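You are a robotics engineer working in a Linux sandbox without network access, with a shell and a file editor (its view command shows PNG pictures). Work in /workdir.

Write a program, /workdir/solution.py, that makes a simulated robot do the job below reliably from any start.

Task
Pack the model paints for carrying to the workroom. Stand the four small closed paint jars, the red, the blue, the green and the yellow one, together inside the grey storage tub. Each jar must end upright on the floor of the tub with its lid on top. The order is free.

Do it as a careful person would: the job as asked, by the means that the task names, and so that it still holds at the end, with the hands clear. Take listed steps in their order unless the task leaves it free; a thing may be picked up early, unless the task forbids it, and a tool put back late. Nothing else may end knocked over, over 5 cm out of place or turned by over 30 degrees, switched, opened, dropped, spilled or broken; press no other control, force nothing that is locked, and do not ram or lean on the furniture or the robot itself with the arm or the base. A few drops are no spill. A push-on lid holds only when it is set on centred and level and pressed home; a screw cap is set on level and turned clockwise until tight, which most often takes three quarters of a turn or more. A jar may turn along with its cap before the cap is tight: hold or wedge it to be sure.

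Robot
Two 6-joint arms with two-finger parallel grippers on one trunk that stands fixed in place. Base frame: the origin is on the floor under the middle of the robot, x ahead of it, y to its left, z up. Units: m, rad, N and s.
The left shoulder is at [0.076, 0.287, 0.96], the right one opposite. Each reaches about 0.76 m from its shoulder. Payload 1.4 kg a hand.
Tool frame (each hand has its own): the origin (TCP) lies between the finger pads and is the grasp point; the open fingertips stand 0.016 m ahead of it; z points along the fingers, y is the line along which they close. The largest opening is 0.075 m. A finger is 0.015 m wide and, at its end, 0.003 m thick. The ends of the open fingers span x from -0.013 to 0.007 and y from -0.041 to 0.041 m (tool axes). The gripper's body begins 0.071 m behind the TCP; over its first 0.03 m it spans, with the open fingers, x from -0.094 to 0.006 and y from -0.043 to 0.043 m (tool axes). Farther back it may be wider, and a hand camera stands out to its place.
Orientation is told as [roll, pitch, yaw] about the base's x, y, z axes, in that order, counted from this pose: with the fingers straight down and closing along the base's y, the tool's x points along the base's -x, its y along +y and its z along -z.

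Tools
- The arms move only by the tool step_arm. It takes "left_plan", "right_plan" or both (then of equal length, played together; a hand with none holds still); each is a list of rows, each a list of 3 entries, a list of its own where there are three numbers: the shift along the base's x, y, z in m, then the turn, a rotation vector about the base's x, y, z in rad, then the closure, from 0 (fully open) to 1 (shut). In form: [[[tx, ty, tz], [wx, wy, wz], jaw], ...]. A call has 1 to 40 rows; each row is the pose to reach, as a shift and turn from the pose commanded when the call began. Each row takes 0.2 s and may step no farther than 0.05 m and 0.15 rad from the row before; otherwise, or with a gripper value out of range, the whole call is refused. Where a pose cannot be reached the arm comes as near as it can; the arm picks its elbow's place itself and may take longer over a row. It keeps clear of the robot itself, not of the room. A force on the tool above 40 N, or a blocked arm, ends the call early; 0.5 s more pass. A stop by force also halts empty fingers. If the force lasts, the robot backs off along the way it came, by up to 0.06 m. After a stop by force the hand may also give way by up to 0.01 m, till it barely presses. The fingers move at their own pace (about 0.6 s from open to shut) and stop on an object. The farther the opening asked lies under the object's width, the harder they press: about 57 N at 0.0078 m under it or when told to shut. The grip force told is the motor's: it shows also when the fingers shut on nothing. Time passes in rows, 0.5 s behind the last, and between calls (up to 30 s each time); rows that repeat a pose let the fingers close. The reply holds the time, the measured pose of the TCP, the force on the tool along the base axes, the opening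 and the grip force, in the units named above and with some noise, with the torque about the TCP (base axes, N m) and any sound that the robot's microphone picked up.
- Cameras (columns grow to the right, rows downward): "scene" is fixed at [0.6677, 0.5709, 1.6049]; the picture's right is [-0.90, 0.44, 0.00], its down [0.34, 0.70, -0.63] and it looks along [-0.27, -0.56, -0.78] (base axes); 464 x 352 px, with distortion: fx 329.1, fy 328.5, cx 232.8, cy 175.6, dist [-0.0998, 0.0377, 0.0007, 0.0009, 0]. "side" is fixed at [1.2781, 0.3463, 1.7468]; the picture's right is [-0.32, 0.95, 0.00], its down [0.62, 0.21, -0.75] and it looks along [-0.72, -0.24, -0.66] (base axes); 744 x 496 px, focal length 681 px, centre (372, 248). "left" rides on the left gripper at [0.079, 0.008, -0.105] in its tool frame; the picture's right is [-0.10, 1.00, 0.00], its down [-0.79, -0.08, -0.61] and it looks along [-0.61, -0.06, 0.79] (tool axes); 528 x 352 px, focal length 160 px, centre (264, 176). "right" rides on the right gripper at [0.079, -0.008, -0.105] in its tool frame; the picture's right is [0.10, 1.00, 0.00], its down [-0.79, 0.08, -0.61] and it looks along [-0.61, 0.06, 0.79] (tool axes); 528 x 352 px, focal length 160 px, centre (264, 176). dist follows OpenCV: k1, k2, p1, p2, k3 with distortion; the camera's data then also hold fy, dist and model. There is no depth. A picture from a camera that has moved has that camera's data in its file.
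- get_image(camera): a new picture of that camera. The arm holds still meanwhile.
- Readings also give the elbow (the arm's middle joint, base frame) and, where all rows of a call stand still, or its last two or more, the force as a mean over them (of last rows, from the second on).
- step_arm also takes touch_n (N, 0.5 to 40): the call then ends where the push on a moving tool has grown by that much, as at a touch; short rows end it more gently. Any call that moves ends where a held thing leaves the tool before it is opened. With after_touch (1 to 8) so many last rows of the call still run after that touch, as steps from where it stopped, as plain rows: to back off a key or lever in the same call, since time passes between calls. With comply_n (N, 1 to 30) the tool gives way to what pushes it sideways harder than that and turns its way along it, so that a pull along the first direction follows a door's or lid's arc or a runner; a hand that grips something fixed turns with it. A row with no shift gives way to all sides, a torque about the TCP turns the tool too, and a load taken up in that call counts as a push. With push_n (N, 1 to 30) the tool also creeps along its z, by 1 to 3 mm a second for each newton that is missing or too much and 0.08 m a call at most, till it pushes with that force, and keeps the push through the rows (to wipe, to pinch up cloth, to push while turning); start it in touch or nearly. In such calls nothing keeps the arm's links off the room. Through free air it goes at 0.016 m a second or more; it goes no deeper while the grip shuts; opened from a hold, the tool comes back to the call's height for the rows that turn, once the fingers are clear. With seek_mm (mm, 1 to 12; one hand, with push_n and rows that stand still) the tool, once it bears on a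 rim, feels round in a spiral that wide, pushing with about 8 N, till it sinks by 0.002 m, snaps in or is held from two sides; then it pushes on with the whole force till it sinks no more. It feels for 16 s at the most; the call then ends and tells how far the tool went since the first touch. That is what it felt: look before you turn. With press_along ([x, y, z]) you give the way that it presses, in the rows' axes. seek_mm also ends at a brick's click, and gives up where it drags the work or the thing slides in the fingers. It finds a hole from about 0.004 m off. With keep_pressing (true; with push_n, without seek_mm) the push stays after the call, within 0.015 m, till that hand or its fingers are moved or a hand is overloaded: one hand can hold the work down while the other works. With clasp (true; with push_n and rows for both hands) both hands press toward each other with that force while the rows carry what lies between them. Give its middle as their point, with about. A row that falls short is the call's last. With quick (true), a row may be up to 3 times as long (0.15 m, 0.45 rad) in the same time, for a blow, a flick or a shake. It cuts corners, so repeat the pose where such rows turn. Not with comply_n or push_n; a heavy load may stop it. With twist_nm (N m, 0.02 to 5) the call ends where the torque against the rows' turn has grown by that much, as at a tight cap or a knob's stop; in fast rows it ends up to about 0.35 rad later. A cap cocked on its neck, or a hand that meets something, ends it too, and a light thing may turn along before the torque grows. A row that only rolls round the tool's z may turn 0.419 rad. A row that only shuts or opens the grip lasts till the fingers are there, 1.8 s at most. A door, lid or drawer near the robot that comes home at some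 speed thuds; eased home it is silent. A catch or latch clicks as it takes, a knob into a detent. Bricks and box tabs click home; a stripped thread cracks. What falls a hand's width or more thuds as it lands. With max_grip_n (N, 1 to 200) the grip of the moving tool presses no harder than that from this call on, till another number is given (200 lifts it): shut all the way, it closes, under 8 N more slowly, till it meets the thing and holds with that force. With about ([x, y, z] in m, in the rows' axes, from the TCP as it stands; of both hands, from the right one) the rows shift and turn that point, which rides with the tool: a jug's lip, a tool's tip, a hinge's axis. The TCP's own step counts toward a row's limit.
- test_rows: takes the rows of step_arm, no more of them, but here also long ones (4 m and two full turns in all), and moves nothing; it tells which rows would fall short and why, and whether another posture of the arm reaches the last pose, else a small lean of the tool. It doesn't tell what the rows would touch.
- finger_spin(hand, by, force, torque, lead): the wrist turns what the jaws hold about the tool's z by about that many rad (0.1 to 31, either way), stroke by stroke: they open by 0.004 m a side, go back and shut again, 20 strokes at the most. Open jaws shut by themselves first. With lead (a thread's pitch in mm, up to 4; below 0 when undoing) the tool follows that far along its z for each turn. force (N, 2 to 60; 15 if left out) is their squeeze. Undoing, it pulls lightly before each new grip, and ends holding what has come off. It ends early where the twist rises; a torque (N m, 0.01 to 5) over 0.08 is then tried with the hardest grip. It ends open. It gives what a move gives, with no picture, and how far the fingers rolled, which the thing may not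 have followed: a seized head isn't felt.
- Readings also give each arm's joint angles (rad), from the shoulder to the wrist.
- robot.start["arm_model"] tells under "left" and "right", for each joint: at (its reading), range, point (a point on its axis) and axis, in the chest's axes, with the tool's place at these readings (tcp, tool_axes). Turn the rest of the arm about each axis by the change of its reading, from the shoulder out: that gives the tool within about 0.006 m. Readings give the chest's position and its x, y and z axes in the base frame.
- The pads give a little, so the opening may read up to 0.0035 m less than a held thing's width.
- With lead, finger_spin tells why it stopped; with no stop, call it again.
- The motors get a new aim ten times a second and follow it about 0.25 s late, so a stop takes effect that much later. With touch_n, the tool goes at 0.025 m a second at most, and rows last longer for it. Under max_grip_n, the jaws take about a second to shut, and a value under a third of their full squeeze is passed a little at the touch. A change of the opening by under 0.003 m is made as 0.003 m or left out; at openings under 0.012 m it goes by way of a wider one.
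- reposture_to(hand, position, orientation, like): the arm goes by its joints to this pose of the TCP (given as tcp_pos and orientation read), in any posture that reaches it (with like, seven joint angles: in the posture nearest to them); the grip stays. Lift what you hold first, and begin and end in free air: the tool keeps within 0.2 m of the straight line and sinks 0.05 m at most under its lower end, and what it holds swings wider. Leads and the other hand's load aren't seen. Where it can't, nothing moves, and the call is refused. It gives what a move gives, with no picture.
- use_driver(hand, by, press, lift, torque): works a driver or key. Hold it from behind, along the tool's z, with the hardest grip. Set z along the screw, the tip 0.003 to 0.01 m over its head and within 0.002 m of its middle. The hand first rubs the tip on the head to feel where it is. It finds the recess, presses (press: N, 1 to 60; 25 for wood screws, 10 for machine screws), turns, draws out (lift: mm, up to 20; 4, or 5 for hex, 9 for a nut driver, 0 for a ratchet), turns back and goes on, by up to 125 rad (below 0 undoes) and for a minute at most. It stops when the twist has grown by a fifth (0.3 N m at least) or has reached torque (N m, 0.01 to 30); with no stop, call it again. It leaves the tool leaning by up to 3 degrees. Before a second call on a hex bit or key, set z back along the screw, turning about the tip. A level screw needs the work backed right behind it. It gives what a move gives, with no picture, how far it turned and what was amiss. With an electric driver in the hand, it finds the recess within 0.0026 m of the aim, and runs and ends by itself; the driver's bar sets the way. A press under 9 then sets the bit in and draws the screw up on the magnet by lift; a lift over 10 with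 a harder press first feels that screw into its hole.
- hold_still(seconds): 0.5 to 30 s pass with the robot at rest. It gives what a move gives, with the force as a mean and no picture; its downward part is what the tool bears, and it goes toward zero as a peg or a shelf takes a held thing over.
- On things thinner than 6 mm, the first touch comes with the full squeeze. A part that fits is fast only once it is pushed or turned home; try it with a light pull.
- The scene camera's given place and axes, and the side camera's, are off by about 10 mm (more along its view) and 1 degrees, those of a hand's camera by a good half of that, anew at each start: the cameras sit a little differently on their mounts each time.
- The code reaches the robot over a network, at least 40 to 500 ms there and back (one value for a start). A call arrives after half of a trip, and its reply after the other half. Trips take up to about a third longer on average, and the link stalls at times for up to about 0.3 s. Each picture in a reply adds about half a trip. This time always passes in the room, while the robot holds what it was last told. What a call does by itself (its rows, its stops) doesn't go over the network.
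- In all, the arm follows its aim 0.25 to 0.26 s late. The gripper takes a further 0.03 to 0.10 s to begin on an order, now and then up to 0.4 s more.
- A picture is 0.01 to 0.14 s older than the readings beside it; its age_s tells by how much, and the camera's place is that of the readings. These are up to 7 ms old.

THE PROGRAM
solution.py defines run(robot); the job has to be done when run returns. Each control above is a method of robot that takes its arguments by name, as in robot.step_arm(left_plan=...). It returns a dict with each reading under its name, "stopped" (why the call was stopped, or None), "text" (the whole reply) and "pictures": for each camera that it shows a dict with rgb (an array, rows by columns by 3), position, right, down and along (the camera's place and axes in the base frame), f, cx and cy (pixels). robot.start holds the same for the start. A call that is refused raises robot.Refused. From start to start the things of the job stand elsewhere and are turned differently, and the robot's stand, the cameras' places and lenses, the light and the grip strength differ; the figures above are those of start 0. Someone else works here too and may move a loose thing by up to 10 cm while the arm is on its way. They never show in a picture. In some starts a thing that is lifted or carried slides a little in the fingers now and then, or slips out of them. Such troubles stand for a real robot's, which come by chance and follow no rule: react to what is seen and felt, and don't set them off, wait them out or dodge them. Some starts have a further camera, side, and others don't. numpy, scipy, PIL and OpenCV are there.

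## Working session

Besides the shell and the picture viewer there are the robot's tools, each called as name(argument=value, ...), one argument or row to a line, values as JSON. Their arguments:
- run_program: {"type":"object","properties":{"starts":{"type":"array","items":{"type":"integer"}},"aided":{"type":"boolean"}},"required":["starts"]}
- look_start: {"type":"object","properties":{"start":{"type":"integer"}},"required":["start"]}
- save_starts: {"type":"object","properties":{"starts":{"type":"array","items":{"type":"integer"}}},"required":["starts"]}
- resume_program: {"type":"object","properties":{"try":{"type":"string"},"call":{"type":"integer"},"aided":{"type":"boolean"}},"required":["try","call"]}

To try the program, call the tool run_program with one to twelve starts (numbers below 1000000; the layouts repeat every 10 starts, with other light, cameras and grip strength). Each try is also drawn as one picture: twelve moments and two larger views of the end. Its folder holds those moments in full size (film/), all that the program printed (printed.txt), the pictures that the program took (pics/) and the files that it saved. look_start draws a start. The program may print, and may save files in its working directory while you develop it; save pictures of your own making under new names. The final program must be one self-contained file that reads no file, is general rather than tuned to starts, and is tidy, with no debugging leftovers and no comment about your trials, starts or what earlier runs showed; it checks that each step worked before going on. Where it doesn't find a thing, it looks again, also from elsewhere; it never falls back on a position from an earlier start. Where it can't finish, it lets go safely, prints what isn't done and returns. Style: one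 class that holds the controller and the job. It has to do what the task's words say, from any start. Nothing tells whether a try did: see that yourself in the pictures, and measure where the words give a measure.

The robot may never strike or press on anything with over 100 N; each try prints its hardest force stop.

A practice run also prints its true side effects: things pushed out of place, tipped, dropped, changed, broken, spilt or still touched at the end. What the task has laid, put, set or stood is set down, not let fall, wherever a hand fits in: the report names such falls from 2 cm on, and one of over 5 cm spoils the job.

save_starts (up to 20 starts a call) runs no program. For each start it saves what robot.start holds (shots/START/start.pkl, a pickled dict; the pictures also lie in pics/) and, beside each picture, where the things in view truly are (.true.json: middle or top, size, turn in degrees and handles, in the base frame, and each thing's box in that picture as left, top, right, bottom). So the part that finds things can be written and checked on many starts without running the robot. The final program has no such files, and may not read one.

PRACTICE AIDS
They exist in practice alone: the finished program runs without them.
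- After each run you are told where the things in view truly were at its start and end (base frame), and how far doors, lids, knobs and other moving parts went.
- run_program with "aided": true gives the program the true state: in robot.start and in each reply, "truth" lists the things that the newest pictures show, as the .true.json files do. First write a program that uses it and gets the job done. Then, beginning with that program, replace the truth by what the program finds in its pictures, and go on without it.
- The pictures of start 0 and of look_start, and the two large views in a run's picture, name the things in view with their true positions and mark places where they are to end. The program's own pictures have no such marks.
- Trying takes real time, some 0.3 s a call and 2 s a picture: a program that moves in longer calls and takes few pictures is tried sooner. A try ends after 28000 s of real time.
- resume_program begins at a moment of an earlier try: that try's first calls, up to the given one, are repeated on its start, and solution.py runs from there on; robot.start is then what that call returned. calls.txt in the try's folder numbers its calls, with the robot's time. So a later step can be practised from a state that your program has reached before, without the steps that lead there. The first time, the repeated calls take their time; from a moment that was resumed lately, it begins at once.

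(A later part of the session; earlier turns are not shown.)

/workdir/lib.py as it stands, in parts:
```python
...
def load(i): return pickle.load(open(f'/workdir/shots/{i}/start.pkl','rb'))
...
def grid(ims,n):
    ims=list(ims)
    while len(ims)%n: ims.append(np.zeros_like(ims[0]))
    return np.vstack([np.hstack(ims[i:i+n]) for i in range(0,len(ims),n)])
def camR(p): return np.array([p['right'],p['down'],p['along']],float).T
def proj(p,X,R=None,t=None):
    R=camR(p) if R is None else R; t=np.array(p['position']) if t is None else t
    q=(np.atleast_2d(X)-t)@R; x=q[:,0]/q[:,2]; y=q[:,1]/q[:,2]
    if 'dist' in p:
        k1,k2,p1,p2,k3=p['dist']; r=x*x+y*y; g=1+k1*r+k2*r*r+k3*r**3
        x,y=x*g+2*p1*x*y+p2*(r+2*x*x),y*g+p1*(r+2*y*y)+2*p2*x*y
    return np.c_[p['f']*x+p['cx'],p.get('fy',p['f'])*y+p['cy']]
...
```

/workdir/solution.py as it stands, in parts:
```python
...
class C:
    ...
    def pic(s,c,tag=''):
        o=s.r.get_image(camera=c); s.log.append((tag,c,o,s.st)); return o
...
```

```bash
cd /workdir/runs/002_start11; ls . pics; cut -c1-260 printed.txt | grep -v '^right_\|^chest' | head -75; head -5 calls.txt | cut -c1-200
```

```text
.:
calls.txt
film
film.png
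log.pkl
pics
printed.txt
solution.py

pics:
000_left.json
000_left.png
000_right.json
000_right.png
000_scene.json
000_scene.png
000_side.json
000_side.png
002_left.json
002_left.png
006_left.json
006_left.png
009_left.json
009_left.png
013_left.json
013_left.png
014_side.json
014_side.png
015_scene.json
015_scene.png
018_left.json
018_left.png
019_side.json
019_side.png
020_scene.json
020_scene.png
023_left.json
023_left.png
024_side.json
024_side.png
026_scene.json
026_scene.png
029_left.json
029_left.png
030_side.json
030_side.png
031_scene.json
031_scene.png
034_left.json
034_left.png
037_left.json
037_left.png
039_left.json
039_left.png
040_side.json
040_side.png
041_scene.json
041_scene.png
043_left.json
043_left.png
046_left.json
046_left.png
048_left.json
048_left.png
067_left.json
067_left.png
069_left.json
069_left.png
071_left.json
071_left.png
[{'name': 'paint pot', 'centre': [0.521, -0.285, 0.78], 'size': [0.035, 0.035, 0.049], 'yaw': 73.0, 'tilt': 0, 'foot_top_z': [0.756, 0.805]}, {'name': 'tub', 'top': [0.426, -0.022, 0.76], 'size': [0.294, 0.214], 'yaw': -10.0}, {'name': 'paint pot', 'centre': [
2.4 left to [0.379 0.28  0.98 ] 0 at [0.3761 0.2799 0.9804] [0.006, 0.002, 0.004] F [-5.0, -0.3, -1.8] gap 0.075 0.2 None []
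clock: 2.4
left_tcp_pos: [0.3761, 0.2799, 0.9804]
left_orientation: [0.006, 0.002, 0.004]
left_contact_force: [-5.0, -0.3, -1.8]
left_wrist_torque: [0.04, -0.01, 0.02]
left_finger_gap: 0.075
left_finger_force: 0.2
left_joint angles: [0.058, 0.344, 0.0, 1.419, 1.381, 1.576, 0.061]
left_elbow: [0.169, 0.2938, 1.2091]
left joints allow a turn about the tool's z of: [2.094, -2.094]
dict_keys(['stopped', 'text', 'taken', 'truth', 'pictures']) taken
4.3 left to [0.379 0.28  0.92 ] 0 at [0.3825 0.2803 0.9227] [0.005, -0.01, 0.002] F [0.6, -1.0, 1.8] gap 0.075 0.0 None []
5.4 left to [0.379 0.28  0.92 ] 0 at [0.3784 0.281  0.9179] [-0.004, 0.004, -0.004] F [-1.4, -0.8, 0.1] gap 0.075 0.0 None []
7.2 left to [0.379 0.28  0.87 ] 0 at [0.3811 0.2803 0.8731] [-0.003, -0.005, -0.005] F [0.3, -0.1, 2.3] gap 0.075 0.1 None []
8.3 left to [0.379 0.28  0.87 ] 0 at [0.3788 0.2797 0.8693] [-0.002, -0.004, 0.002] F [0.1, 0.3, 1.3] gap 0.075 0.0 None []
9.8 left to [0.379 0.28  0.84 ] 0 at [0.3797 0.2794 0.8403] [-0.002, 0.0, 0.0] F [0.0, -0.2, 1.7] gap 0.075 0.1 None []
10.9 left to [0.379 0.28  0.84 ] 0 at [0.3787 0.2794 0.8395] [0.0, 0.002, 0.0] F [-4.5, 0.8, 0.9] gap 0.075 0.1 None []
13.8 left to [0.379 0.28  0.86 ] -0.6 at [0.3748 0.2817 0.8522] [-0.007, 0.024, -0.59] F [0.8, 1.1, -0.8] gap 0.075 0.0 None []
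14.9 left to [0.379 0.28  0.86 ] -0.6 at [0.3777 0.2813 0.8597] [0.002, 0.004, -0.597] F [-0.6, 0.2, -2.1] gap 0.075 0.1 None []
19.3 left to [0.379 0.28  0.86 ] 0.97 at [0.3826 0.2747 0.8633] [0.011, -0.009, 0.95] F [3.7, -0.9, 0.0] gap 0.075 0.0 None []
20.4 left to [0.379 0.28  0.86 ] 0.97 at [0.3788 0.2812 0.8603] [0.007, -0.007, 0.972] F [4.3, -0.5, -1.0] gap 0.075 0.1 None []
23.2 left to [0.379 0.28  0.86 ] 1.57 at [0.3782 0.2809 0.8589] [0.002, -0.003, 1.564] F [3.8, -0.2, -0.6] gap 0.075 0.0 None []
24.3 left to [0.379 0.28  0.86 ] 1.57 at [0.3789 0.2806 0.8603] [-0.002, -0.003, 1.574] F [2.3, -0.4, -1.3] gap 0.075 0.0 None []
28.7 left to [0.379 0.28  0.85 ] 0 at [0.3774 0.2815 0.8534] [-0.009, 0.004, 0.021] F [-5.2, -0.1, 0.5] gap 0.075 0.0 None []
29.8 left to [0.379 0.28  0.85 ] 0 at [0.3796 0.2787 0.8508] [-0.007, -0.002, 0.0] F [-2.3, 0.1, -0.6] gap 0.0601 0.1 None []
33.5 left to [0.379 0.28  0.79 ] 0 at [0.3843 0.279  0.7918] [-0.003, -0.009, -0.007] F [1.3, -0.1, 1.9] gap 0.0601 0.2 None []
clock: 33.5
left_tcp_pos: [0.3843, 0.279, 0.7918]
left_orientation: [-0.003, -0.009, -0.007]
left_contact_force: [1.3, -0.1, 1.9]
left_wrist_torque: [-0.01, 0.06, 0.06]
left_finger_gap: 0.0601
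left_finger_force: 0.2
left_joint angles: [0.056, 0.574, 0.0, 1.871, 0.688, 1.567, 0.049]
left_elbow: [0.2231, 0.291, 1.1819]
left joints allow a turn about the tool's z of: [2.094, -2.094]
36.6 left to None None at [0.3821 0.2798 0.7881] [0.004, -0.002, -0.01] F [0.4, -0.3, 1.5] gap 0.0341 27.8 None []
clock: 36.6
left_tcp_pos: [0.3821, 0.2798, 0.7881]
left_orientation: [0.004, -0.002, -0.01]
left_contact_force: [0.4, -0.3, 1.5]
left_mean force: [0.41, -0.12, 0.86]
left_wrist_torque: [-0.01, 0.04, 0.01]
left_finger_gap: 0.0341
left_finger_force: 27.8
left_joint angles: [0.058, 0.581, 0.0, 1.876, 0.682, 1.574, 0.047]
left_elbow: [0.225, 0.2901, 1.1811]
left joints allow a turn about the tool's z of: [2.094, -2.094]
39.6 left to [0.379 0.28  0.94 ] 0 at [0.3804 0.2809 0.9348] [0.004, 0.018, -0.003] F [6.5, -0.8, -0.1] gap 0.0341 28.1 None []
42.5 left to [ 0.426 -0.002  0.94 ] 0 at [0.4142 0.0532 0.9474] [-0.009, -0.01, 0.0] F [-10.3, 6.9, -5.3] gap 0.0341 27.8 None []
45.1 left to [ 0.426 -0.002  0.83 ] 0 at [0.425  0.0007 0.8284] [0.002, 0.0, -0.001] F [-6.7, 6.0, -1.3] gap 0.0341 28.0 None []
46.8 left to [0.425  0.0007 0.8244] None at [ 0.4265 -0.0004  0.8247] [-0.002, -0.003, -0.002] F [-4.5, 3.3, -1.3] gap 0.0341 27.9 None []
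48.0 left to [ 0.4265 -0.0004  0.8207] None at [ 0.4262 -0.0015  0.8199] [-0.002, -0.007, -0.002] F [1.9, -0.8, -0.2] gap 0.0338 27.9 None []
49.4 left to [ 0.4262 -0.0015  0.8159] None at [ 0.4268 -0.002   0.8181] [-0.005, -0.011, -0.002] F [0.7, 0.1, -0.2] gap 0.0338 27.5 None []
50.6 left to [ 0.4268 -0.002   0.8141] None at [ 0.4275 -0.0025  0.8151] [-0.007, -0.012, -0.002] F [0.3, 0.7, 1.2] gap 0.0338 28.3 None []
52.0 left to [ 0.4275 -0.0025  0.8111] None at [ 0.4269 -0.0024  0.8102] [-0.005, -0.012, -0.002] F [0.2, 0.5, 1.5] gap 0.0338 28.5 None []
53.2 left to [ 0.4269 -0.0024  0.8062] None at [ 0.4265 -0.0022  0.8065] [-0.005, -0.011, -0.002] F [-1.5, 1.5, 1.0] gap 0.0338 28.2 None []
54.6 left to [ 0.4265 -0.0022  0.8025] None at [ 0.4262 -0.002   0.8019] [-0.005, -0.011, -0.002] F [-0.5, 1.0, -0.2] gap 0.0338 28.0 None []
55.9 left to [ 0.4262 -0.002   0.7979] None at [ 0.4268 -0.0024  0.7989] [-0.005, -0.012, -0.002] F [0.3, 0.4, 0.7] gap 0.0338 28.0 None []
57.2 left to [ 0.4268 -0.0024  0.7949] None at [ 0.4264 -0.0022  0.7936] [-0.004, -0.011, -0.002] F [-1.7, 0.9, 0.6] gap 0.0338 28.4 None []
58.5 left to [ 0.4264 -0.0022  0.7896] None at [ 0.4264 -0.0023  0.7935] [-0.005, -0.011, -0.002] F [0.4, -0.4, 2.2] gap 0.0338 27.1 None []
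59.8 left to [ 0.4264 -0.0023  0.7895] None at [ 0.4263 -0.0024  0.7933] [-0.005, -0.011, -0.002] F [3.5, -1.2, 4.5] gap 0.0338 27.9 None []
61.2 left to [ 0.4263 -0.0024  0.7893] None at [ 0.4263 -0.0024  0.7932] [-0.005, -0.011, -0.002] F [4.5, -2.8, 6.1] gap 0.0338 28.2 None []
62.5 left to [ 0.4263 -0.0024  0.7892] None at [ 0.4261 -0.0025  0.793 ] [-0.005, -0.011, -0.002] F [5.9, -3.8, 7.3] gap 0.0338 28.0 None []
63.8 left to [ 0.4261 -0.0025  0.789 ] None at [ 0.4262 -0.0025  0.7929] [-0.005, -0.011, -0.002] F [4.1, -3.6, 8.2] gap 0.0338 27.9 None []
66.0 left to None None at [ 0.4278 -0.0034  0.7808] [-0.012, -0.019, -0.002] F [-1.7, 1.6, 2.4] gap 0.0558 0.0 None []
68.4 left to [ 0.4278 -0.0034  0.9208] None at [ 0.4231 -0.0001  0.874 ] [0.011, 0.011, -0.003] F [4.5, -2.6, -1.0] gap 0.0558 0.1 None []
1 2.4 s step_arm
2 2.6 s get_image
3 4.3 s step_arm
4 5.4 s step_arm
5 5.6 s get_image
```

View /workdir/runs/002_start11/film.png

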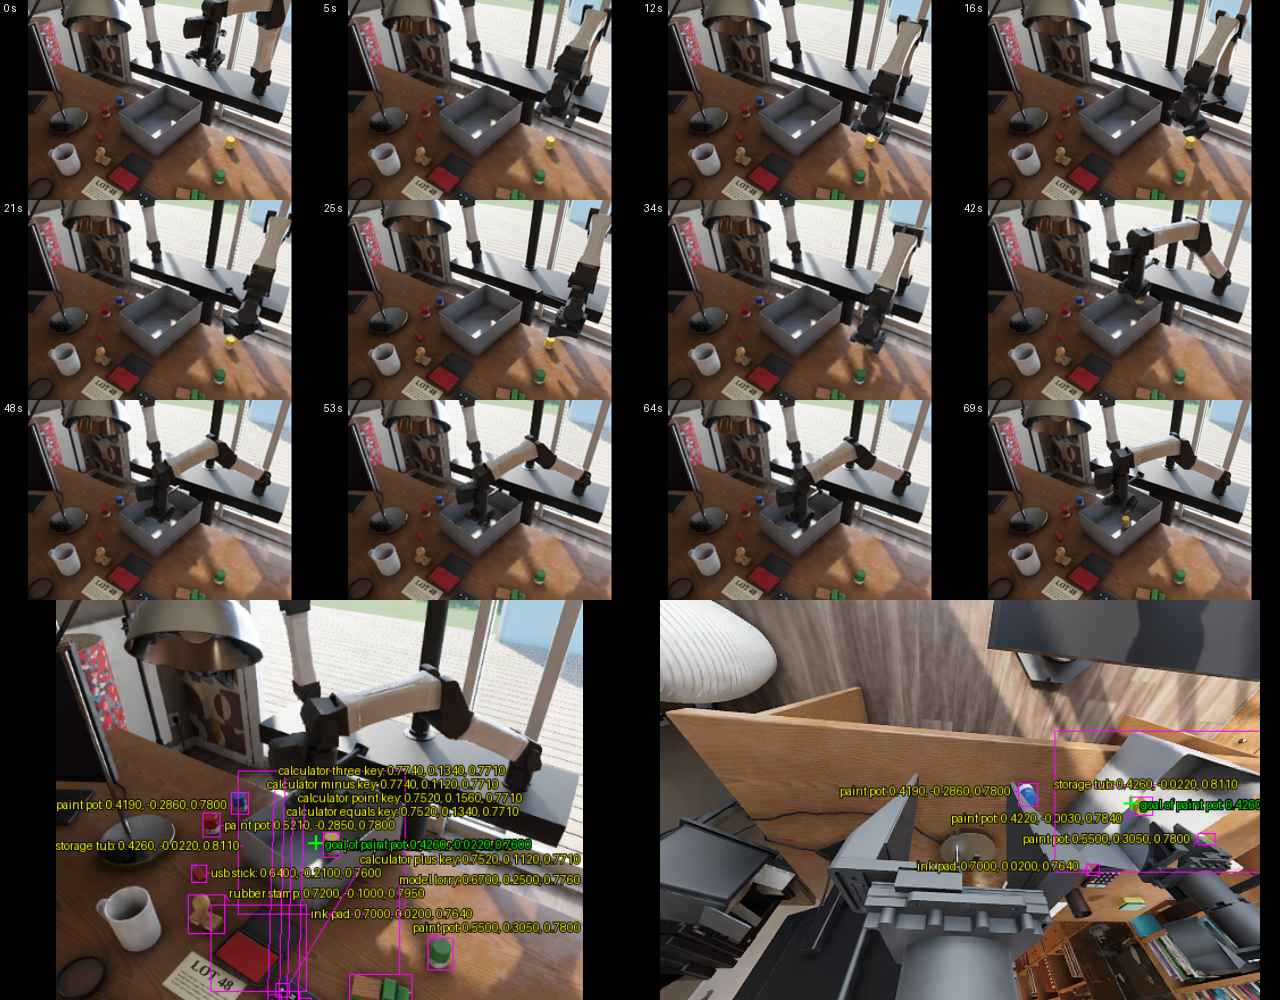

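```bash
cd /workdir; cat > e2.py <<'E'
from lib import *
L=pickle.load(open('runs/002_start11/log.pkl','rb'))
for tag,c,o,st in L:
    if tag in('over','up','rel'): print(tag,st['text'],list(st.keys()),sep='\n')
cv2.imwrite('view/z.png',grid([o['pictures'][c]['rgb'][:,:,::-1] for tag,c,o,st in L if c=='left'],4))
E
python3 e2.py; tail -25 runs/002_start11/calls.txt | tr '\n' ';'
```

```text
over
clock: 42.5
left_tcp_pos: [0.4142, 0.0532, 0.9474]
left_orientation: [-0.009, -0.01, 0.0]
left_contact_force: [-10.3, 6.9, -5.3]
left_wrist_torque: [-0.03, -0.01, -0.1]
left_finger_gap: 0.0341
left_finger_force: 27.8
left_joint angles: [0.553, 0.853, 0.0, 0.74, 1.534, 1.569, 0.553]
left_elbow: [0.246, 0.1851, 1.134]
left hand out of reach, approached as far as the arm can: row 9 (row 9: joint 4 at its end (1 is at the shoulder); short by 0.028 m and 0.0 rad)
right_tcp_pos: [0.2605, -0.4699, 1.0203]
right_orientation: [-0.014, 0.0, 0.0]
right_contact_force: [-0.9, -0.4, -1.1]
right_wrist_torque: [0.02, 0.0, -0.01]
right_finger_gap: 0.075
right_finger_force: 0.1
right_joint angles: [-0.6, 0.101, 0.0, 1.56, 1.473, 1.583, -0.6]
right_elbow: [0.0981, -0.326, 1.223]
left joints allow a turn about the tool's z of: [0.175, -1.396]
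chest position: [-0.0, -0.0002, 0.9599]
chest axes: [[1.0, 0.0, 0.0], [0.0, 1.0, 0.0], [0.0, 0.0, 1.0]]
['stopped', 'text', 'clock', 'left_tcp_pos', 'left_orientation', 'left_contact_force', 'left_wrist_torque', 'left_finger_gap', 'left_finger_force', 'left_joint angles', 'left_elbow', 'left hand out of reach, approached as far as the arm can', 'right_tcp_pos', 'right_orientation', 'right_contact_force', 'right_wrist_torque', 'right_finger_gap', 'right_finger_force', 'right_joint angles', 'right_elbow', "left joints allow a turn about the tool's z of", 'chest position', 'chest axes', 'truth', 'pictures']
rel
clock: 66.0
left_tcp_pos: [0.4278, -0.0034, 0.7808]
left_orientation: [-0.012, -0.019, -0.002]
left_contact_force: [-1.7, 1.6, 2.4]
left_mean force: [0.79, 0.01, 2.74]
left_wrist_torque: [0.03, 0.04, 0.0]
left_finger_gap: 0.0558
left_finger_force: 0.0
left_joint angles: [0.635, 1.131, 0.0, 0.881, 1.107, 1.573, 0.634]
left_elbow: [0.268, 0.1459, 1.0719]
right_tcp_pos: [0.2606, -0.4698, 1.0203]
right_orientation: [-0.014, 0.0, 0.0]
right_contact_force: [0.4, -0.2, -0.1]
right_mean force: [-0.25, 0.16, -0.2]
right_wrist_torque: [-0.01, 0.01, -0.01]
right_finger_gap: 0.075
right_finger_force: 0.0
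right_joint angles: [-0.6, 0.101, 0.0, 1.56, 1.473, 1.583, -0.6]
right_elbow: [0.0981, -0.326, 1.223]
left joints allow a turn about the tool's z of: [2.793, -1.396]
chest position: [-0.0, -0.0002, 0.9599]
chest axes: [[1.0, 0.0, 0.0], [0.0, 1.0, 0.0], [0.0, 0.0, 1.0]]
['stopped', 'text', 'clock', 'left_tcp_pos', 'left_orientation', 'left_contact_force', 'left_mean force', 'left_wrist_torque', 'left_finger_gap', 'left_finger_force', 'left_joint angles', 'left_elbow', 'right_tcp_pos', 'right_orientation', 'right_contact_force', 'right_mean force', 'right_wrist_torque', 'right_finger_gap', 'right_finger_force', 'right_joint angles', 'right_elbow', "left joints allow a turn about the tool's z of", 'chest position', 'chest axes', 'truth', 'pictures']
up
clock: 68.4
left_tcp_pos: [0.4231, -0.0001, 0.874]
left_orientation: [0.011, 0.011, -0.003]
left_contact_force: [4.5, -2.6, -1.0]
left_wrist_torque: [-0.03, 0.05, -0.05]
left_finger_gap: 0.0558
left_finger_force: 0.1
left_joint angles: [0.637, 1.154, 0.0, 0.471, 1.532, 1.573, 0.634]
left_elbow: [0.2698, 0.1451, 1.0671]
left hand out of reach, approached as far as the arm can: row 7 (row 7: joint 4 at its end (1 is at the shoulder); short by 0.01 m and 0.0 rad)
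right_tcp_pos: [0.2606, -0.4698, 1.0203]
right_orientation: [-0.014, 0.0, 0.0]
right_contact_force: [0.0, 0.6, -0.6]
right_wrist_torque: [0.02, 0.04, -0.02]
right_finger_gap: 0.075
right_finger_force: 0.0
right_joint angles: [-0.6, 0.101, 0.0, 1.56, 1.473, 1.583, -0.6]
right_elbow: [0.0981, -0.326, 1.223]
left joints allow a turn about the tool's z of: [0.0, -1.396]
chest position: [-0.0, -0.0002, 0.9599]
chest axes: [[1.0, 0.0, 0.0], [0.0, 1.0, 0.0], [0.0, 0.0, 1.0]]
['stopped', 'text', 'clock', 'left_tcp_pos', 'left_orientation', 'left_contact_force', 'left_wrist_torque', 'left_finger_gap', 'left_finger_force', 'left_joint angles', 'left_elbow', 'left hand out of reach, approached as far as the arm can', 'right_tcp_pos', 'right_orientation', 'right_contact_force', 'right_wrist_torque', 'right_finger_gap', 'right_finger_force', 'right_joint angles', 'right_elbow', "left joints allow a turn about the tool's z of", 'chest position', 'chest axes', 'truth', 'pictures']
38 39.6 s step_arm;39 39.8 s get_image;40 42.5 s step_arm;41 42.7 s get_image;42 45.1 s step_arm;43 45.3 s get_image;44 46.8 s step_arm;45 48.0 s step_arm;46 49.4 s step_arm;47 50.6 s step_arm;48 52.0 s step_arm;49 53.2 s step_arm;50 54.6 s step_arm;51 55.9 s step_arm;52 57.2 s step_arm;53 58.5 s step_arm;54 59.8 s step_arm;55 61.2 s step_arm;56 62.5 s step_arm;57 63.8 s step_arm;58 64.0 s get_image;59 66.0 s step_arm;60 66.1 s get_image;61 68.4 s step_arm;62 68.6 s get_image;
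```

View /workdir/view/z.png

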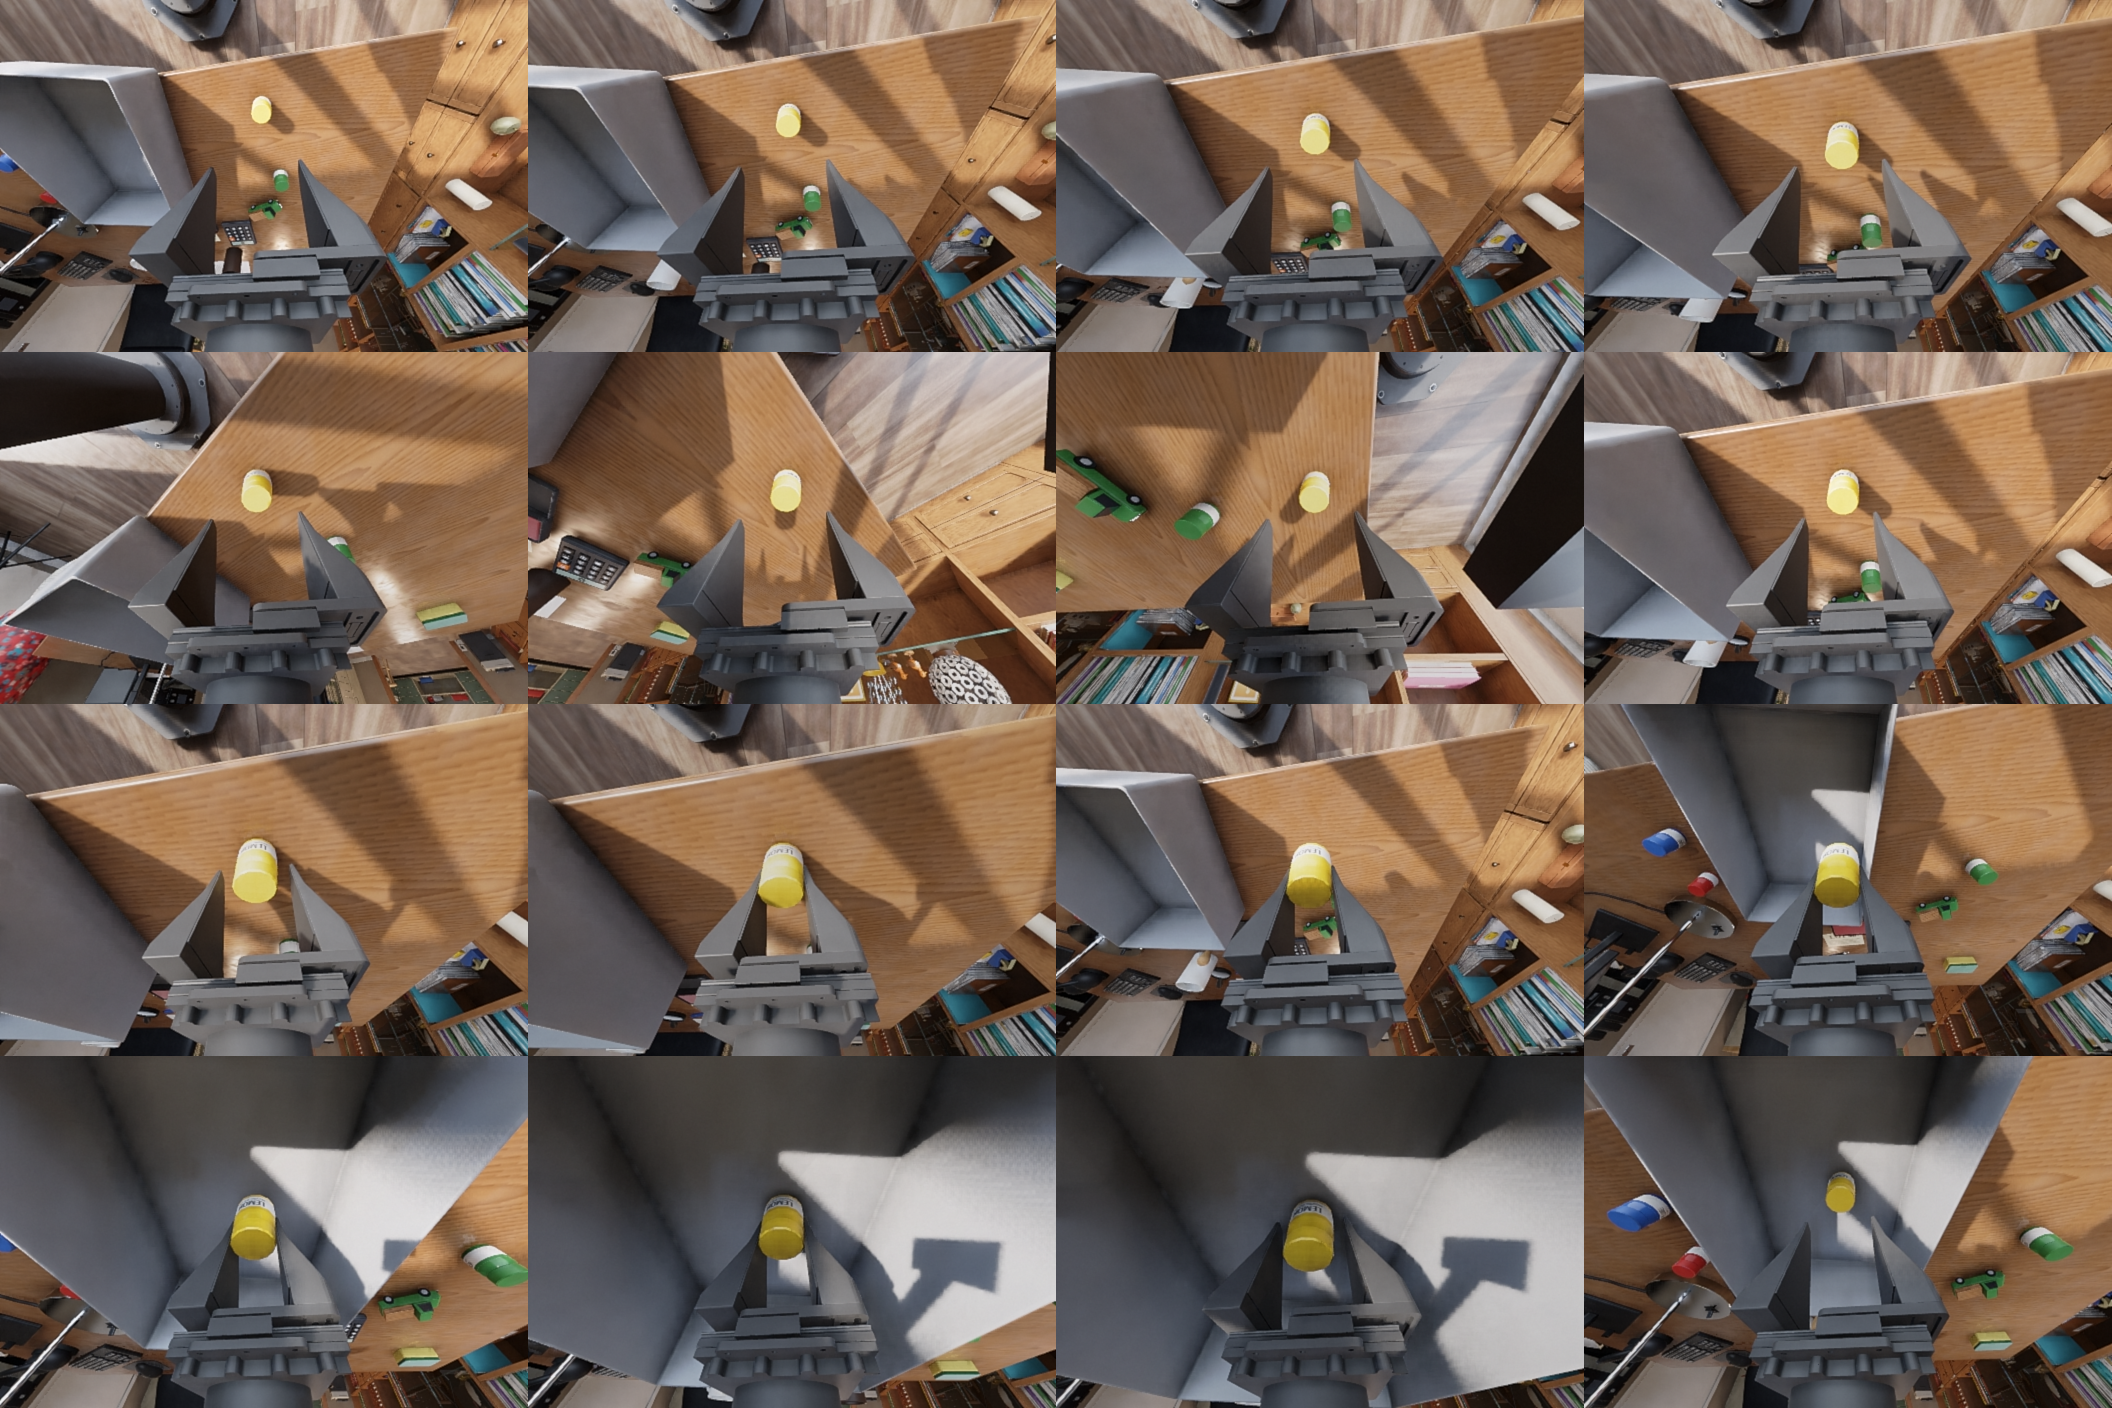

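```bash
cd /workdir; cat > e3.py <<'E'
from lib import *
L=pickle.load(open('runs/002_start11/log.pkl','rb'))
ims=[]
for tag,c,o,st in L:
    if c=='left': continue
    p=o['pictures'][c]; tcp=np.array(st['left_tcp_pos'])
    u,v=proj(p,tcp+[0,0,0.09])[0]; h=int(p['f']*0.15); S=480/(2*h)
    M=np.array([[S,0,240-S*u],[0,S,240-S*v]])
    im=cv2.warpAffine(p['rgb'][:,:,::-1],M,(480,480),flags=cv2.INTER_CUBIC)
    im=(255*(im/255.)**0.55).astype(np.uint8)
    ims.append(im)
cv2.imwrite('view/z.png',grid(ims[:8],4))
E
python3 e3.py
```

```text
(no output)
```

View /workdir/view/z.png

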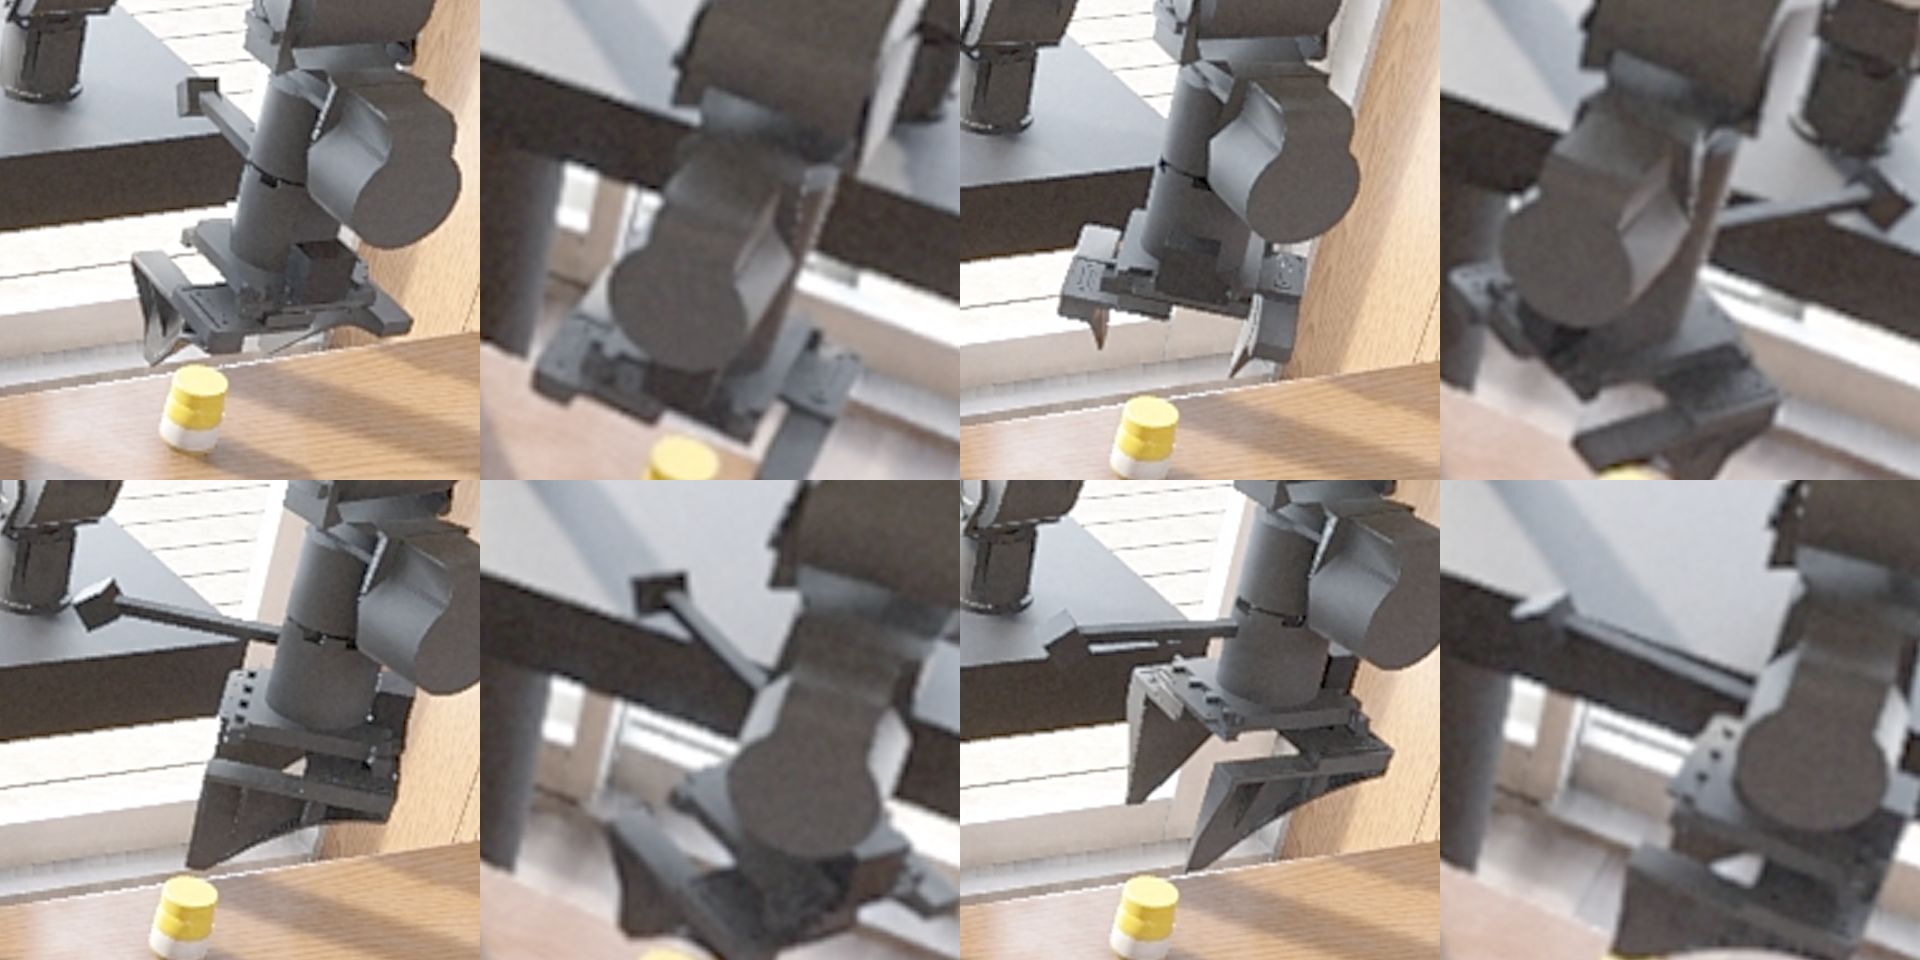

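```bash
cd /workdir
cat > e4.py <<'E'
from lib import *
L=pickle.load(open('runs/002_start11/log.pkl','rb'))
ims=[o['pictures'][c]['rgb'][:,:,::-1] for tag,c,o,st in L if c=='left']
def z(im):
    im=im[140:352,110:410]; im=cv2.resize(im,None,fx=6,fy=6,interpolation=cv2.INTER_CUBIC)
    im=(255*(np.clip(im,0,255)/255.)**0.7).astype(np.uint8)
    for u in range(120,410,20):
        x=int((u-110+.5)*6); cv2.line(im,(x,0),(x,14),(0,255,255),1); cv2.putText(im,str(u),(x+2,26),0,0.5,(0,255,255),1)
    for v in range(160,352,20):
        y=int((v-140+.5)*6); cv2.line(im,(0,y),(14,y),(0,255,255),1); cv2.putText(im,str(v),(16,y+4),0,0.5,(0,255,255),1)
    return im
cv2.imwrite('view/z.png',z(np.mean(ims[:7],0).astype(np.float32)))
E
python3 e4.py
```

```text
(no output)
```

View /workdir/view/z.png

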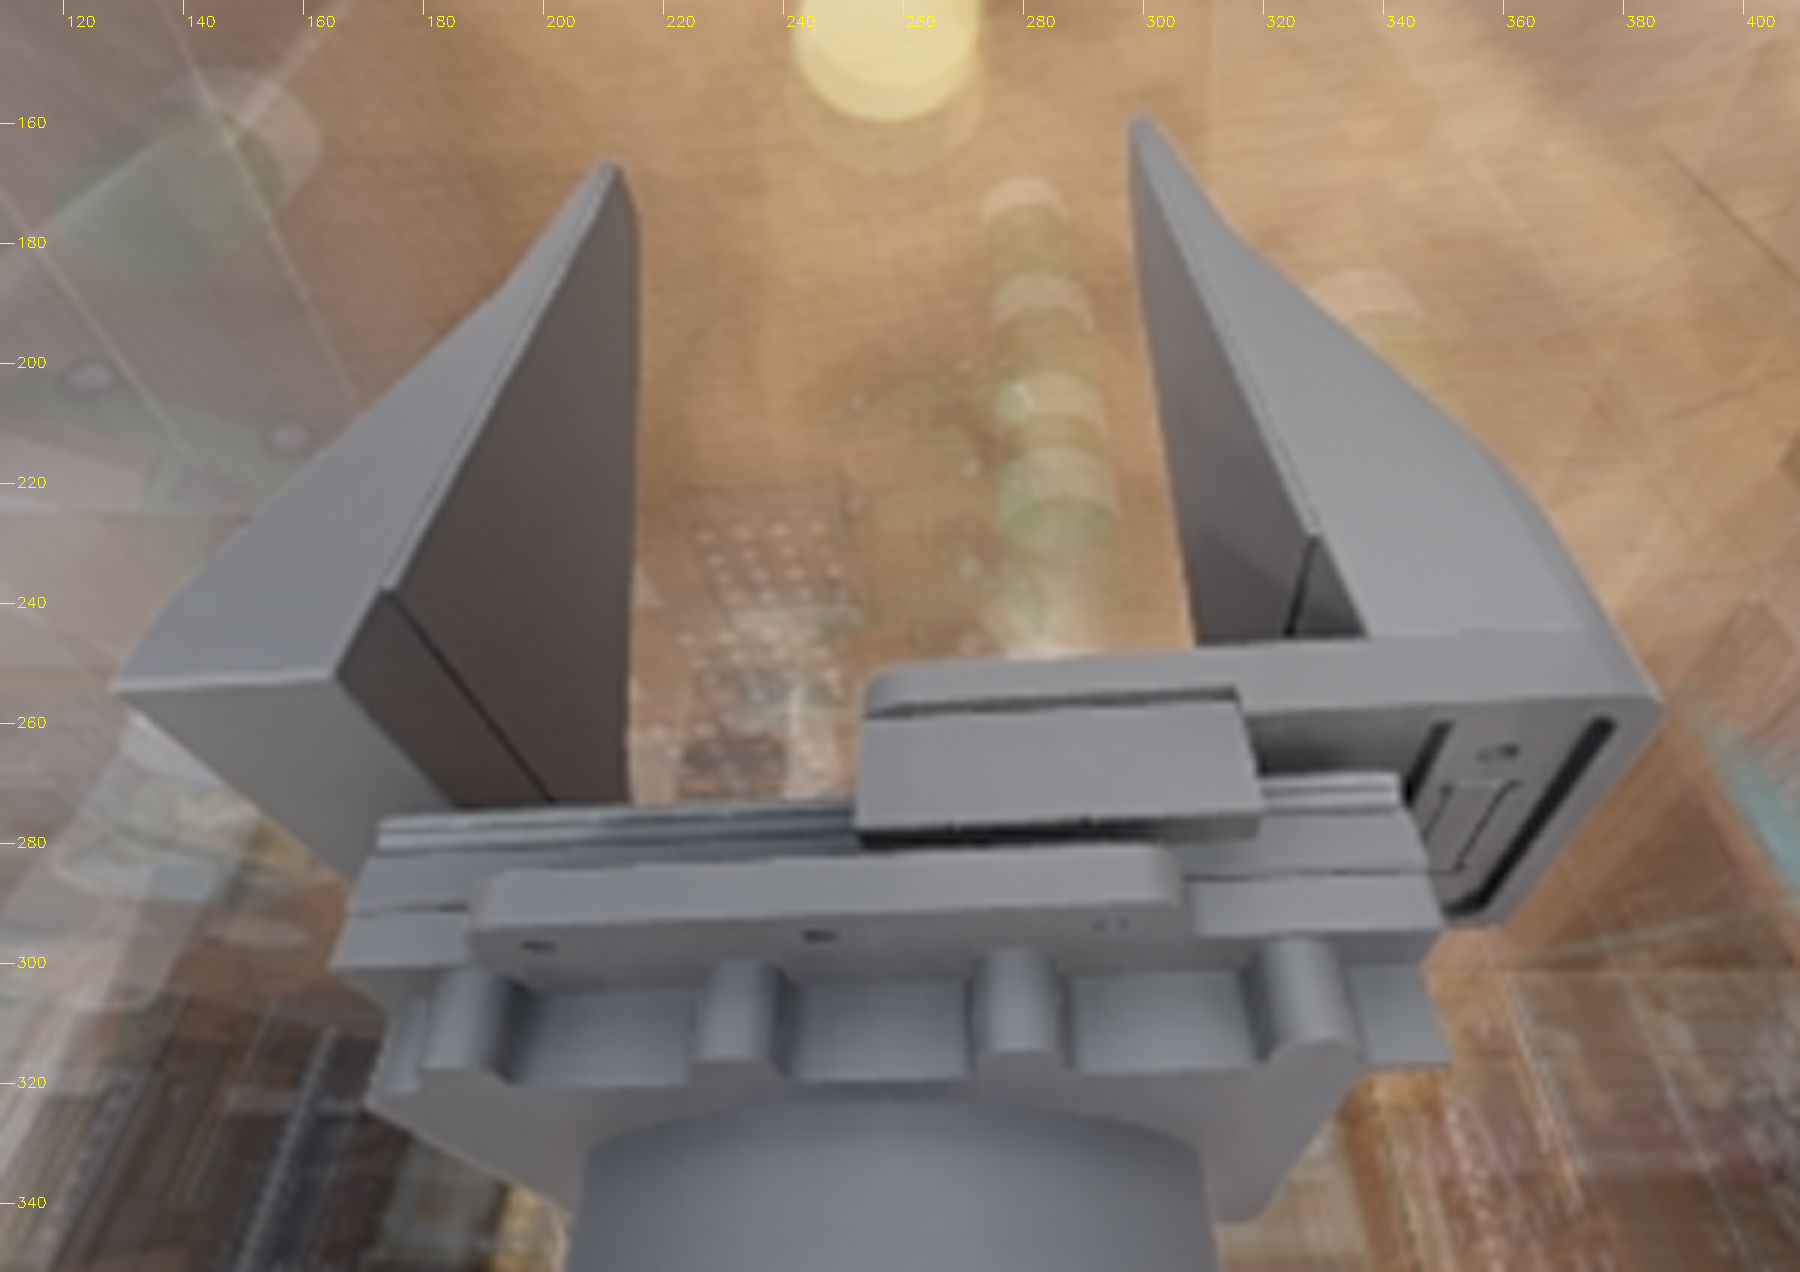

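```bash
cd /workdir; cat > e5.py <<'E'
from lib import *
from scipy.ndimage import map_coordinates
R0=np.diag([-1.,1,-1])
def toolcam(st,p,h):
    R=Rot.from_euler('xyz',st[h+'_orientation']).as_matrix()@R0
    return R.T@camR(p),R.T@(p['position']-st[h+'_tcp_pos'])
L=pickle.load(open('runs/002_start11/log.pkl','rb'))
p=L[0][2]['pictures']['left'];Rc,tc=toolcam(L[0][3],p,'left')
for i in (0,1,2,11): s=load(i);print(toolcam(s,s['pictures']['left'],'left')[1],toolcam(s,s['pictures']['right'],'right')[1])
Z=lambda x,y:np.array([x/6-.5+110,y/6-.5+140])
def back(xy,t,ax,val):
    u,v=Z(*xy);d=Rc@[(u-p['cx']+.5)/p['f'],(v-p['cy']+.5)/p['f'],1];return t+d*(val-t[ax])/d[ax]
def model(t):
    A=[back(q,t,1,-.0375) for q in[(620,165),(397,588),(332,680),(639,215),(629,797)]]
    B=[back(q,t,1,.0375) for q in[(1132,118),(1313,535),(1367,635),(1130,180),(1195,645)]]
    xf=(A[1][0]+B[1][0])/2; xt=(A[0][0]+B[0][0])/2
    Ao=[back(q,t,0,x) for q,x in[((603,163),xt),((497,292),(xt+xf)/2),((170,600),xf),((113,688),xf)]]
    Bo=[back(q,t,0,x) for q,x in[((1152,119),xt),((1228,230),(xt+xf)/2),((1440,405),xf),((1535,505),xf),((1660,700),xf)]]
    Ra=[back(q,t,0,-0.003) for q in[(380,822),(850,800),(1260,775),(1395,773),(333,965),(1445,925)]]
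    return A,B,Ao,Bo,Ra
def segs(m):
    A,B,Ao,Bo,Ra=m
    return [(A[0],A[1]),(A[3],A[4]),(B[0],B[1]),(B[3],B[4]),(Ao[0],Ao[1]),(Ao[1],Ao[2]),(Ao[2],Ao[3]),(Bo[0],Bo[1]),(Bo[1],Bo[2]),(Bo[3],Bo[4]),(Ra[0],Ra[1]),(Ra[0],Ra[4])]
def fit(pic,R,t,S):
    im=cv2.GaussianBlur(cv2.cvtColor(pic['rgb'],cv2.COLOR_RGB2LAB).astype(np.float32)*np.float32([1,2.5,2.5]),(0,0),1.0)
    gx,gy=cv2.Sobel(im,-1,1,0)/8,cv2.Sobel(im,-1,0,1)/8
    f=np.linspace(.05,.95,14)[:,None]
    P=np.vstack([a+f*(b-a) for a,b in S]);D=np.vstack([0*f+(b-a)*.01 for a,b in S])
    def pr(X,T):
        q=(X[None]-T[:,None])@R;return q[...,:2]/q[...,2:]*pic['f']+[pic['cx']-.5,pic['cy']-.5]
    def sc(T):
        uv=pr(P,T);d=pr(P+D,T)-uv;d/=np.linalg.norm(d,axis=-1,keepdims=True);uv=uv.astype(np.float32)
        a=cv2.remap(gx,uv,None,1);b=cv2.remap(gy,uv,None,1)
        g=np.linalg.norm(a*d[...,1:]-b*d[...,:1],axis=-1)-np.linalg.norm(a*d[...,:1]+b*d[...,1:],axis=-1)
        g=np.maximum(g,0);return (g/(g+8)).mean(1)
    rng=np.random.default_rng(0);T=t+rng.normal(size=(4000,3))*.005
    for sg in(.002,.001,.0005,.0003,.0001,0):
        s=sc(T);k=np.argsort(-s)[:20];best=T[k[0]];T=np.repeat(T[k],30,0)+rng.normal(size=(600,3))*sg
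    return best,s.max(),pr(P,best[None])[0]
t=tc.copy()
for it in range(3):
    S=segs(model(t));out=[];ims=[]
    for i in range(20):
        s=load(i)
        for h in('left','right'):
            R,t0=toolcam(s,s['pictures'][h],h);b,q,uv=fit(s['pictures'][h],R,t0,S);out.append(np.r_[b-t0,(b-t0)@R,q])
            im=s['pictures'][h]['rgb'][:,:,::-1].copy()
            for u,v in uv.round().astype(int): im[v,u]=(0,255,0)
            ims.append(im[130:320,90:440])
    out=np.array(out);print(out.mean(0),out.std(0),out[:,-1].min());t=t-out[:,:3].mean(0)
print(t-tc)
for m in model(t):print(np.array(m)*1000)
cv2.imwrite('view/z.png',grid(ims[:20],5))
E
python3 e5.py
```

```text
[ 0.0806  0.0075 -0.1054] [ 0.0788 -0.0083 -0.105 ]
[ 0.0808  0.0074 -0.1053] [ 0.0786 -0.0081 -0.1047]
[ 0.0807  0.0073 -0.1053] [ 0.0789 -0.008  -0.1047]
[ 0.0806  0.0073 -0.1052] [ 0.0787 -0.0084 -0.1046]
[-0.0003 -0.0064 -0.0018 -0.0061  0.0014 -0.0012  0.5152] [0.0061 0.0054 0.007  0.0055 0.0043 0.0084 0.1018] 0.3720482919101092
[-0.0005  0.0001  0.      0.0003  0.0004  0.0003  0.6015] [0.0049 0.0036 0.0058 0.0036 0.0035 0.0067 0.0546] 0.5038430177960858
[-0.     -0.     -0.      0.0002  0.     -0.      0.6012] [0.0049 0.0036 0.0058 0.0036 0.0035 0.0067 0.0542] 0.5034347116619488
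[0.0009 0.0064 0.0018]
[[  7.4266 -37.5     10.2101]
 [ 12.1464 -37.5    -58.773 ]
 [ 14.4745 -37.5    -67.6884]
 [ -2.0479 -37.5     10.6769]
 [-49.9391 -37.5    -50.9828]]
[[  1.2638  37.5     21.3175]
 [ 13.3407  37.5    -59.2326]
 [ 16.6058  37.5    -69.171 ]
 [ -9.9926  37.5     20.793 ]
 [-44.1671  37.5    -37.4223]]
[[  4.3452 -42.4801  15.8501]
 [  8.5444 -45.3213 -17.2292]
 [ 12.7435 -56.9594 -59.1319]
 [ 12.7435 -56.7938 -66.5601]]
[[  4.3452  39.35    15.8373]
 [  8.5444  42.1234 -15.6168]
 [ 12.7435  52.4389 -46.7252]
 [ 12.7435  55.4001 -57.2561]
 [ 12.7435  56.0168 -72.5236]]
[[ -3.     -40.2868 -70.8428]
 [ -3.      -0.6163 -70.5706]
 [ -3.      32.4193 -69.9178]
 [ -3.      42.8593 -70.1642]
 [ -3.     -39.4264 -80.6038]
 [ -3.      42.5274 -80.212 ]]
```

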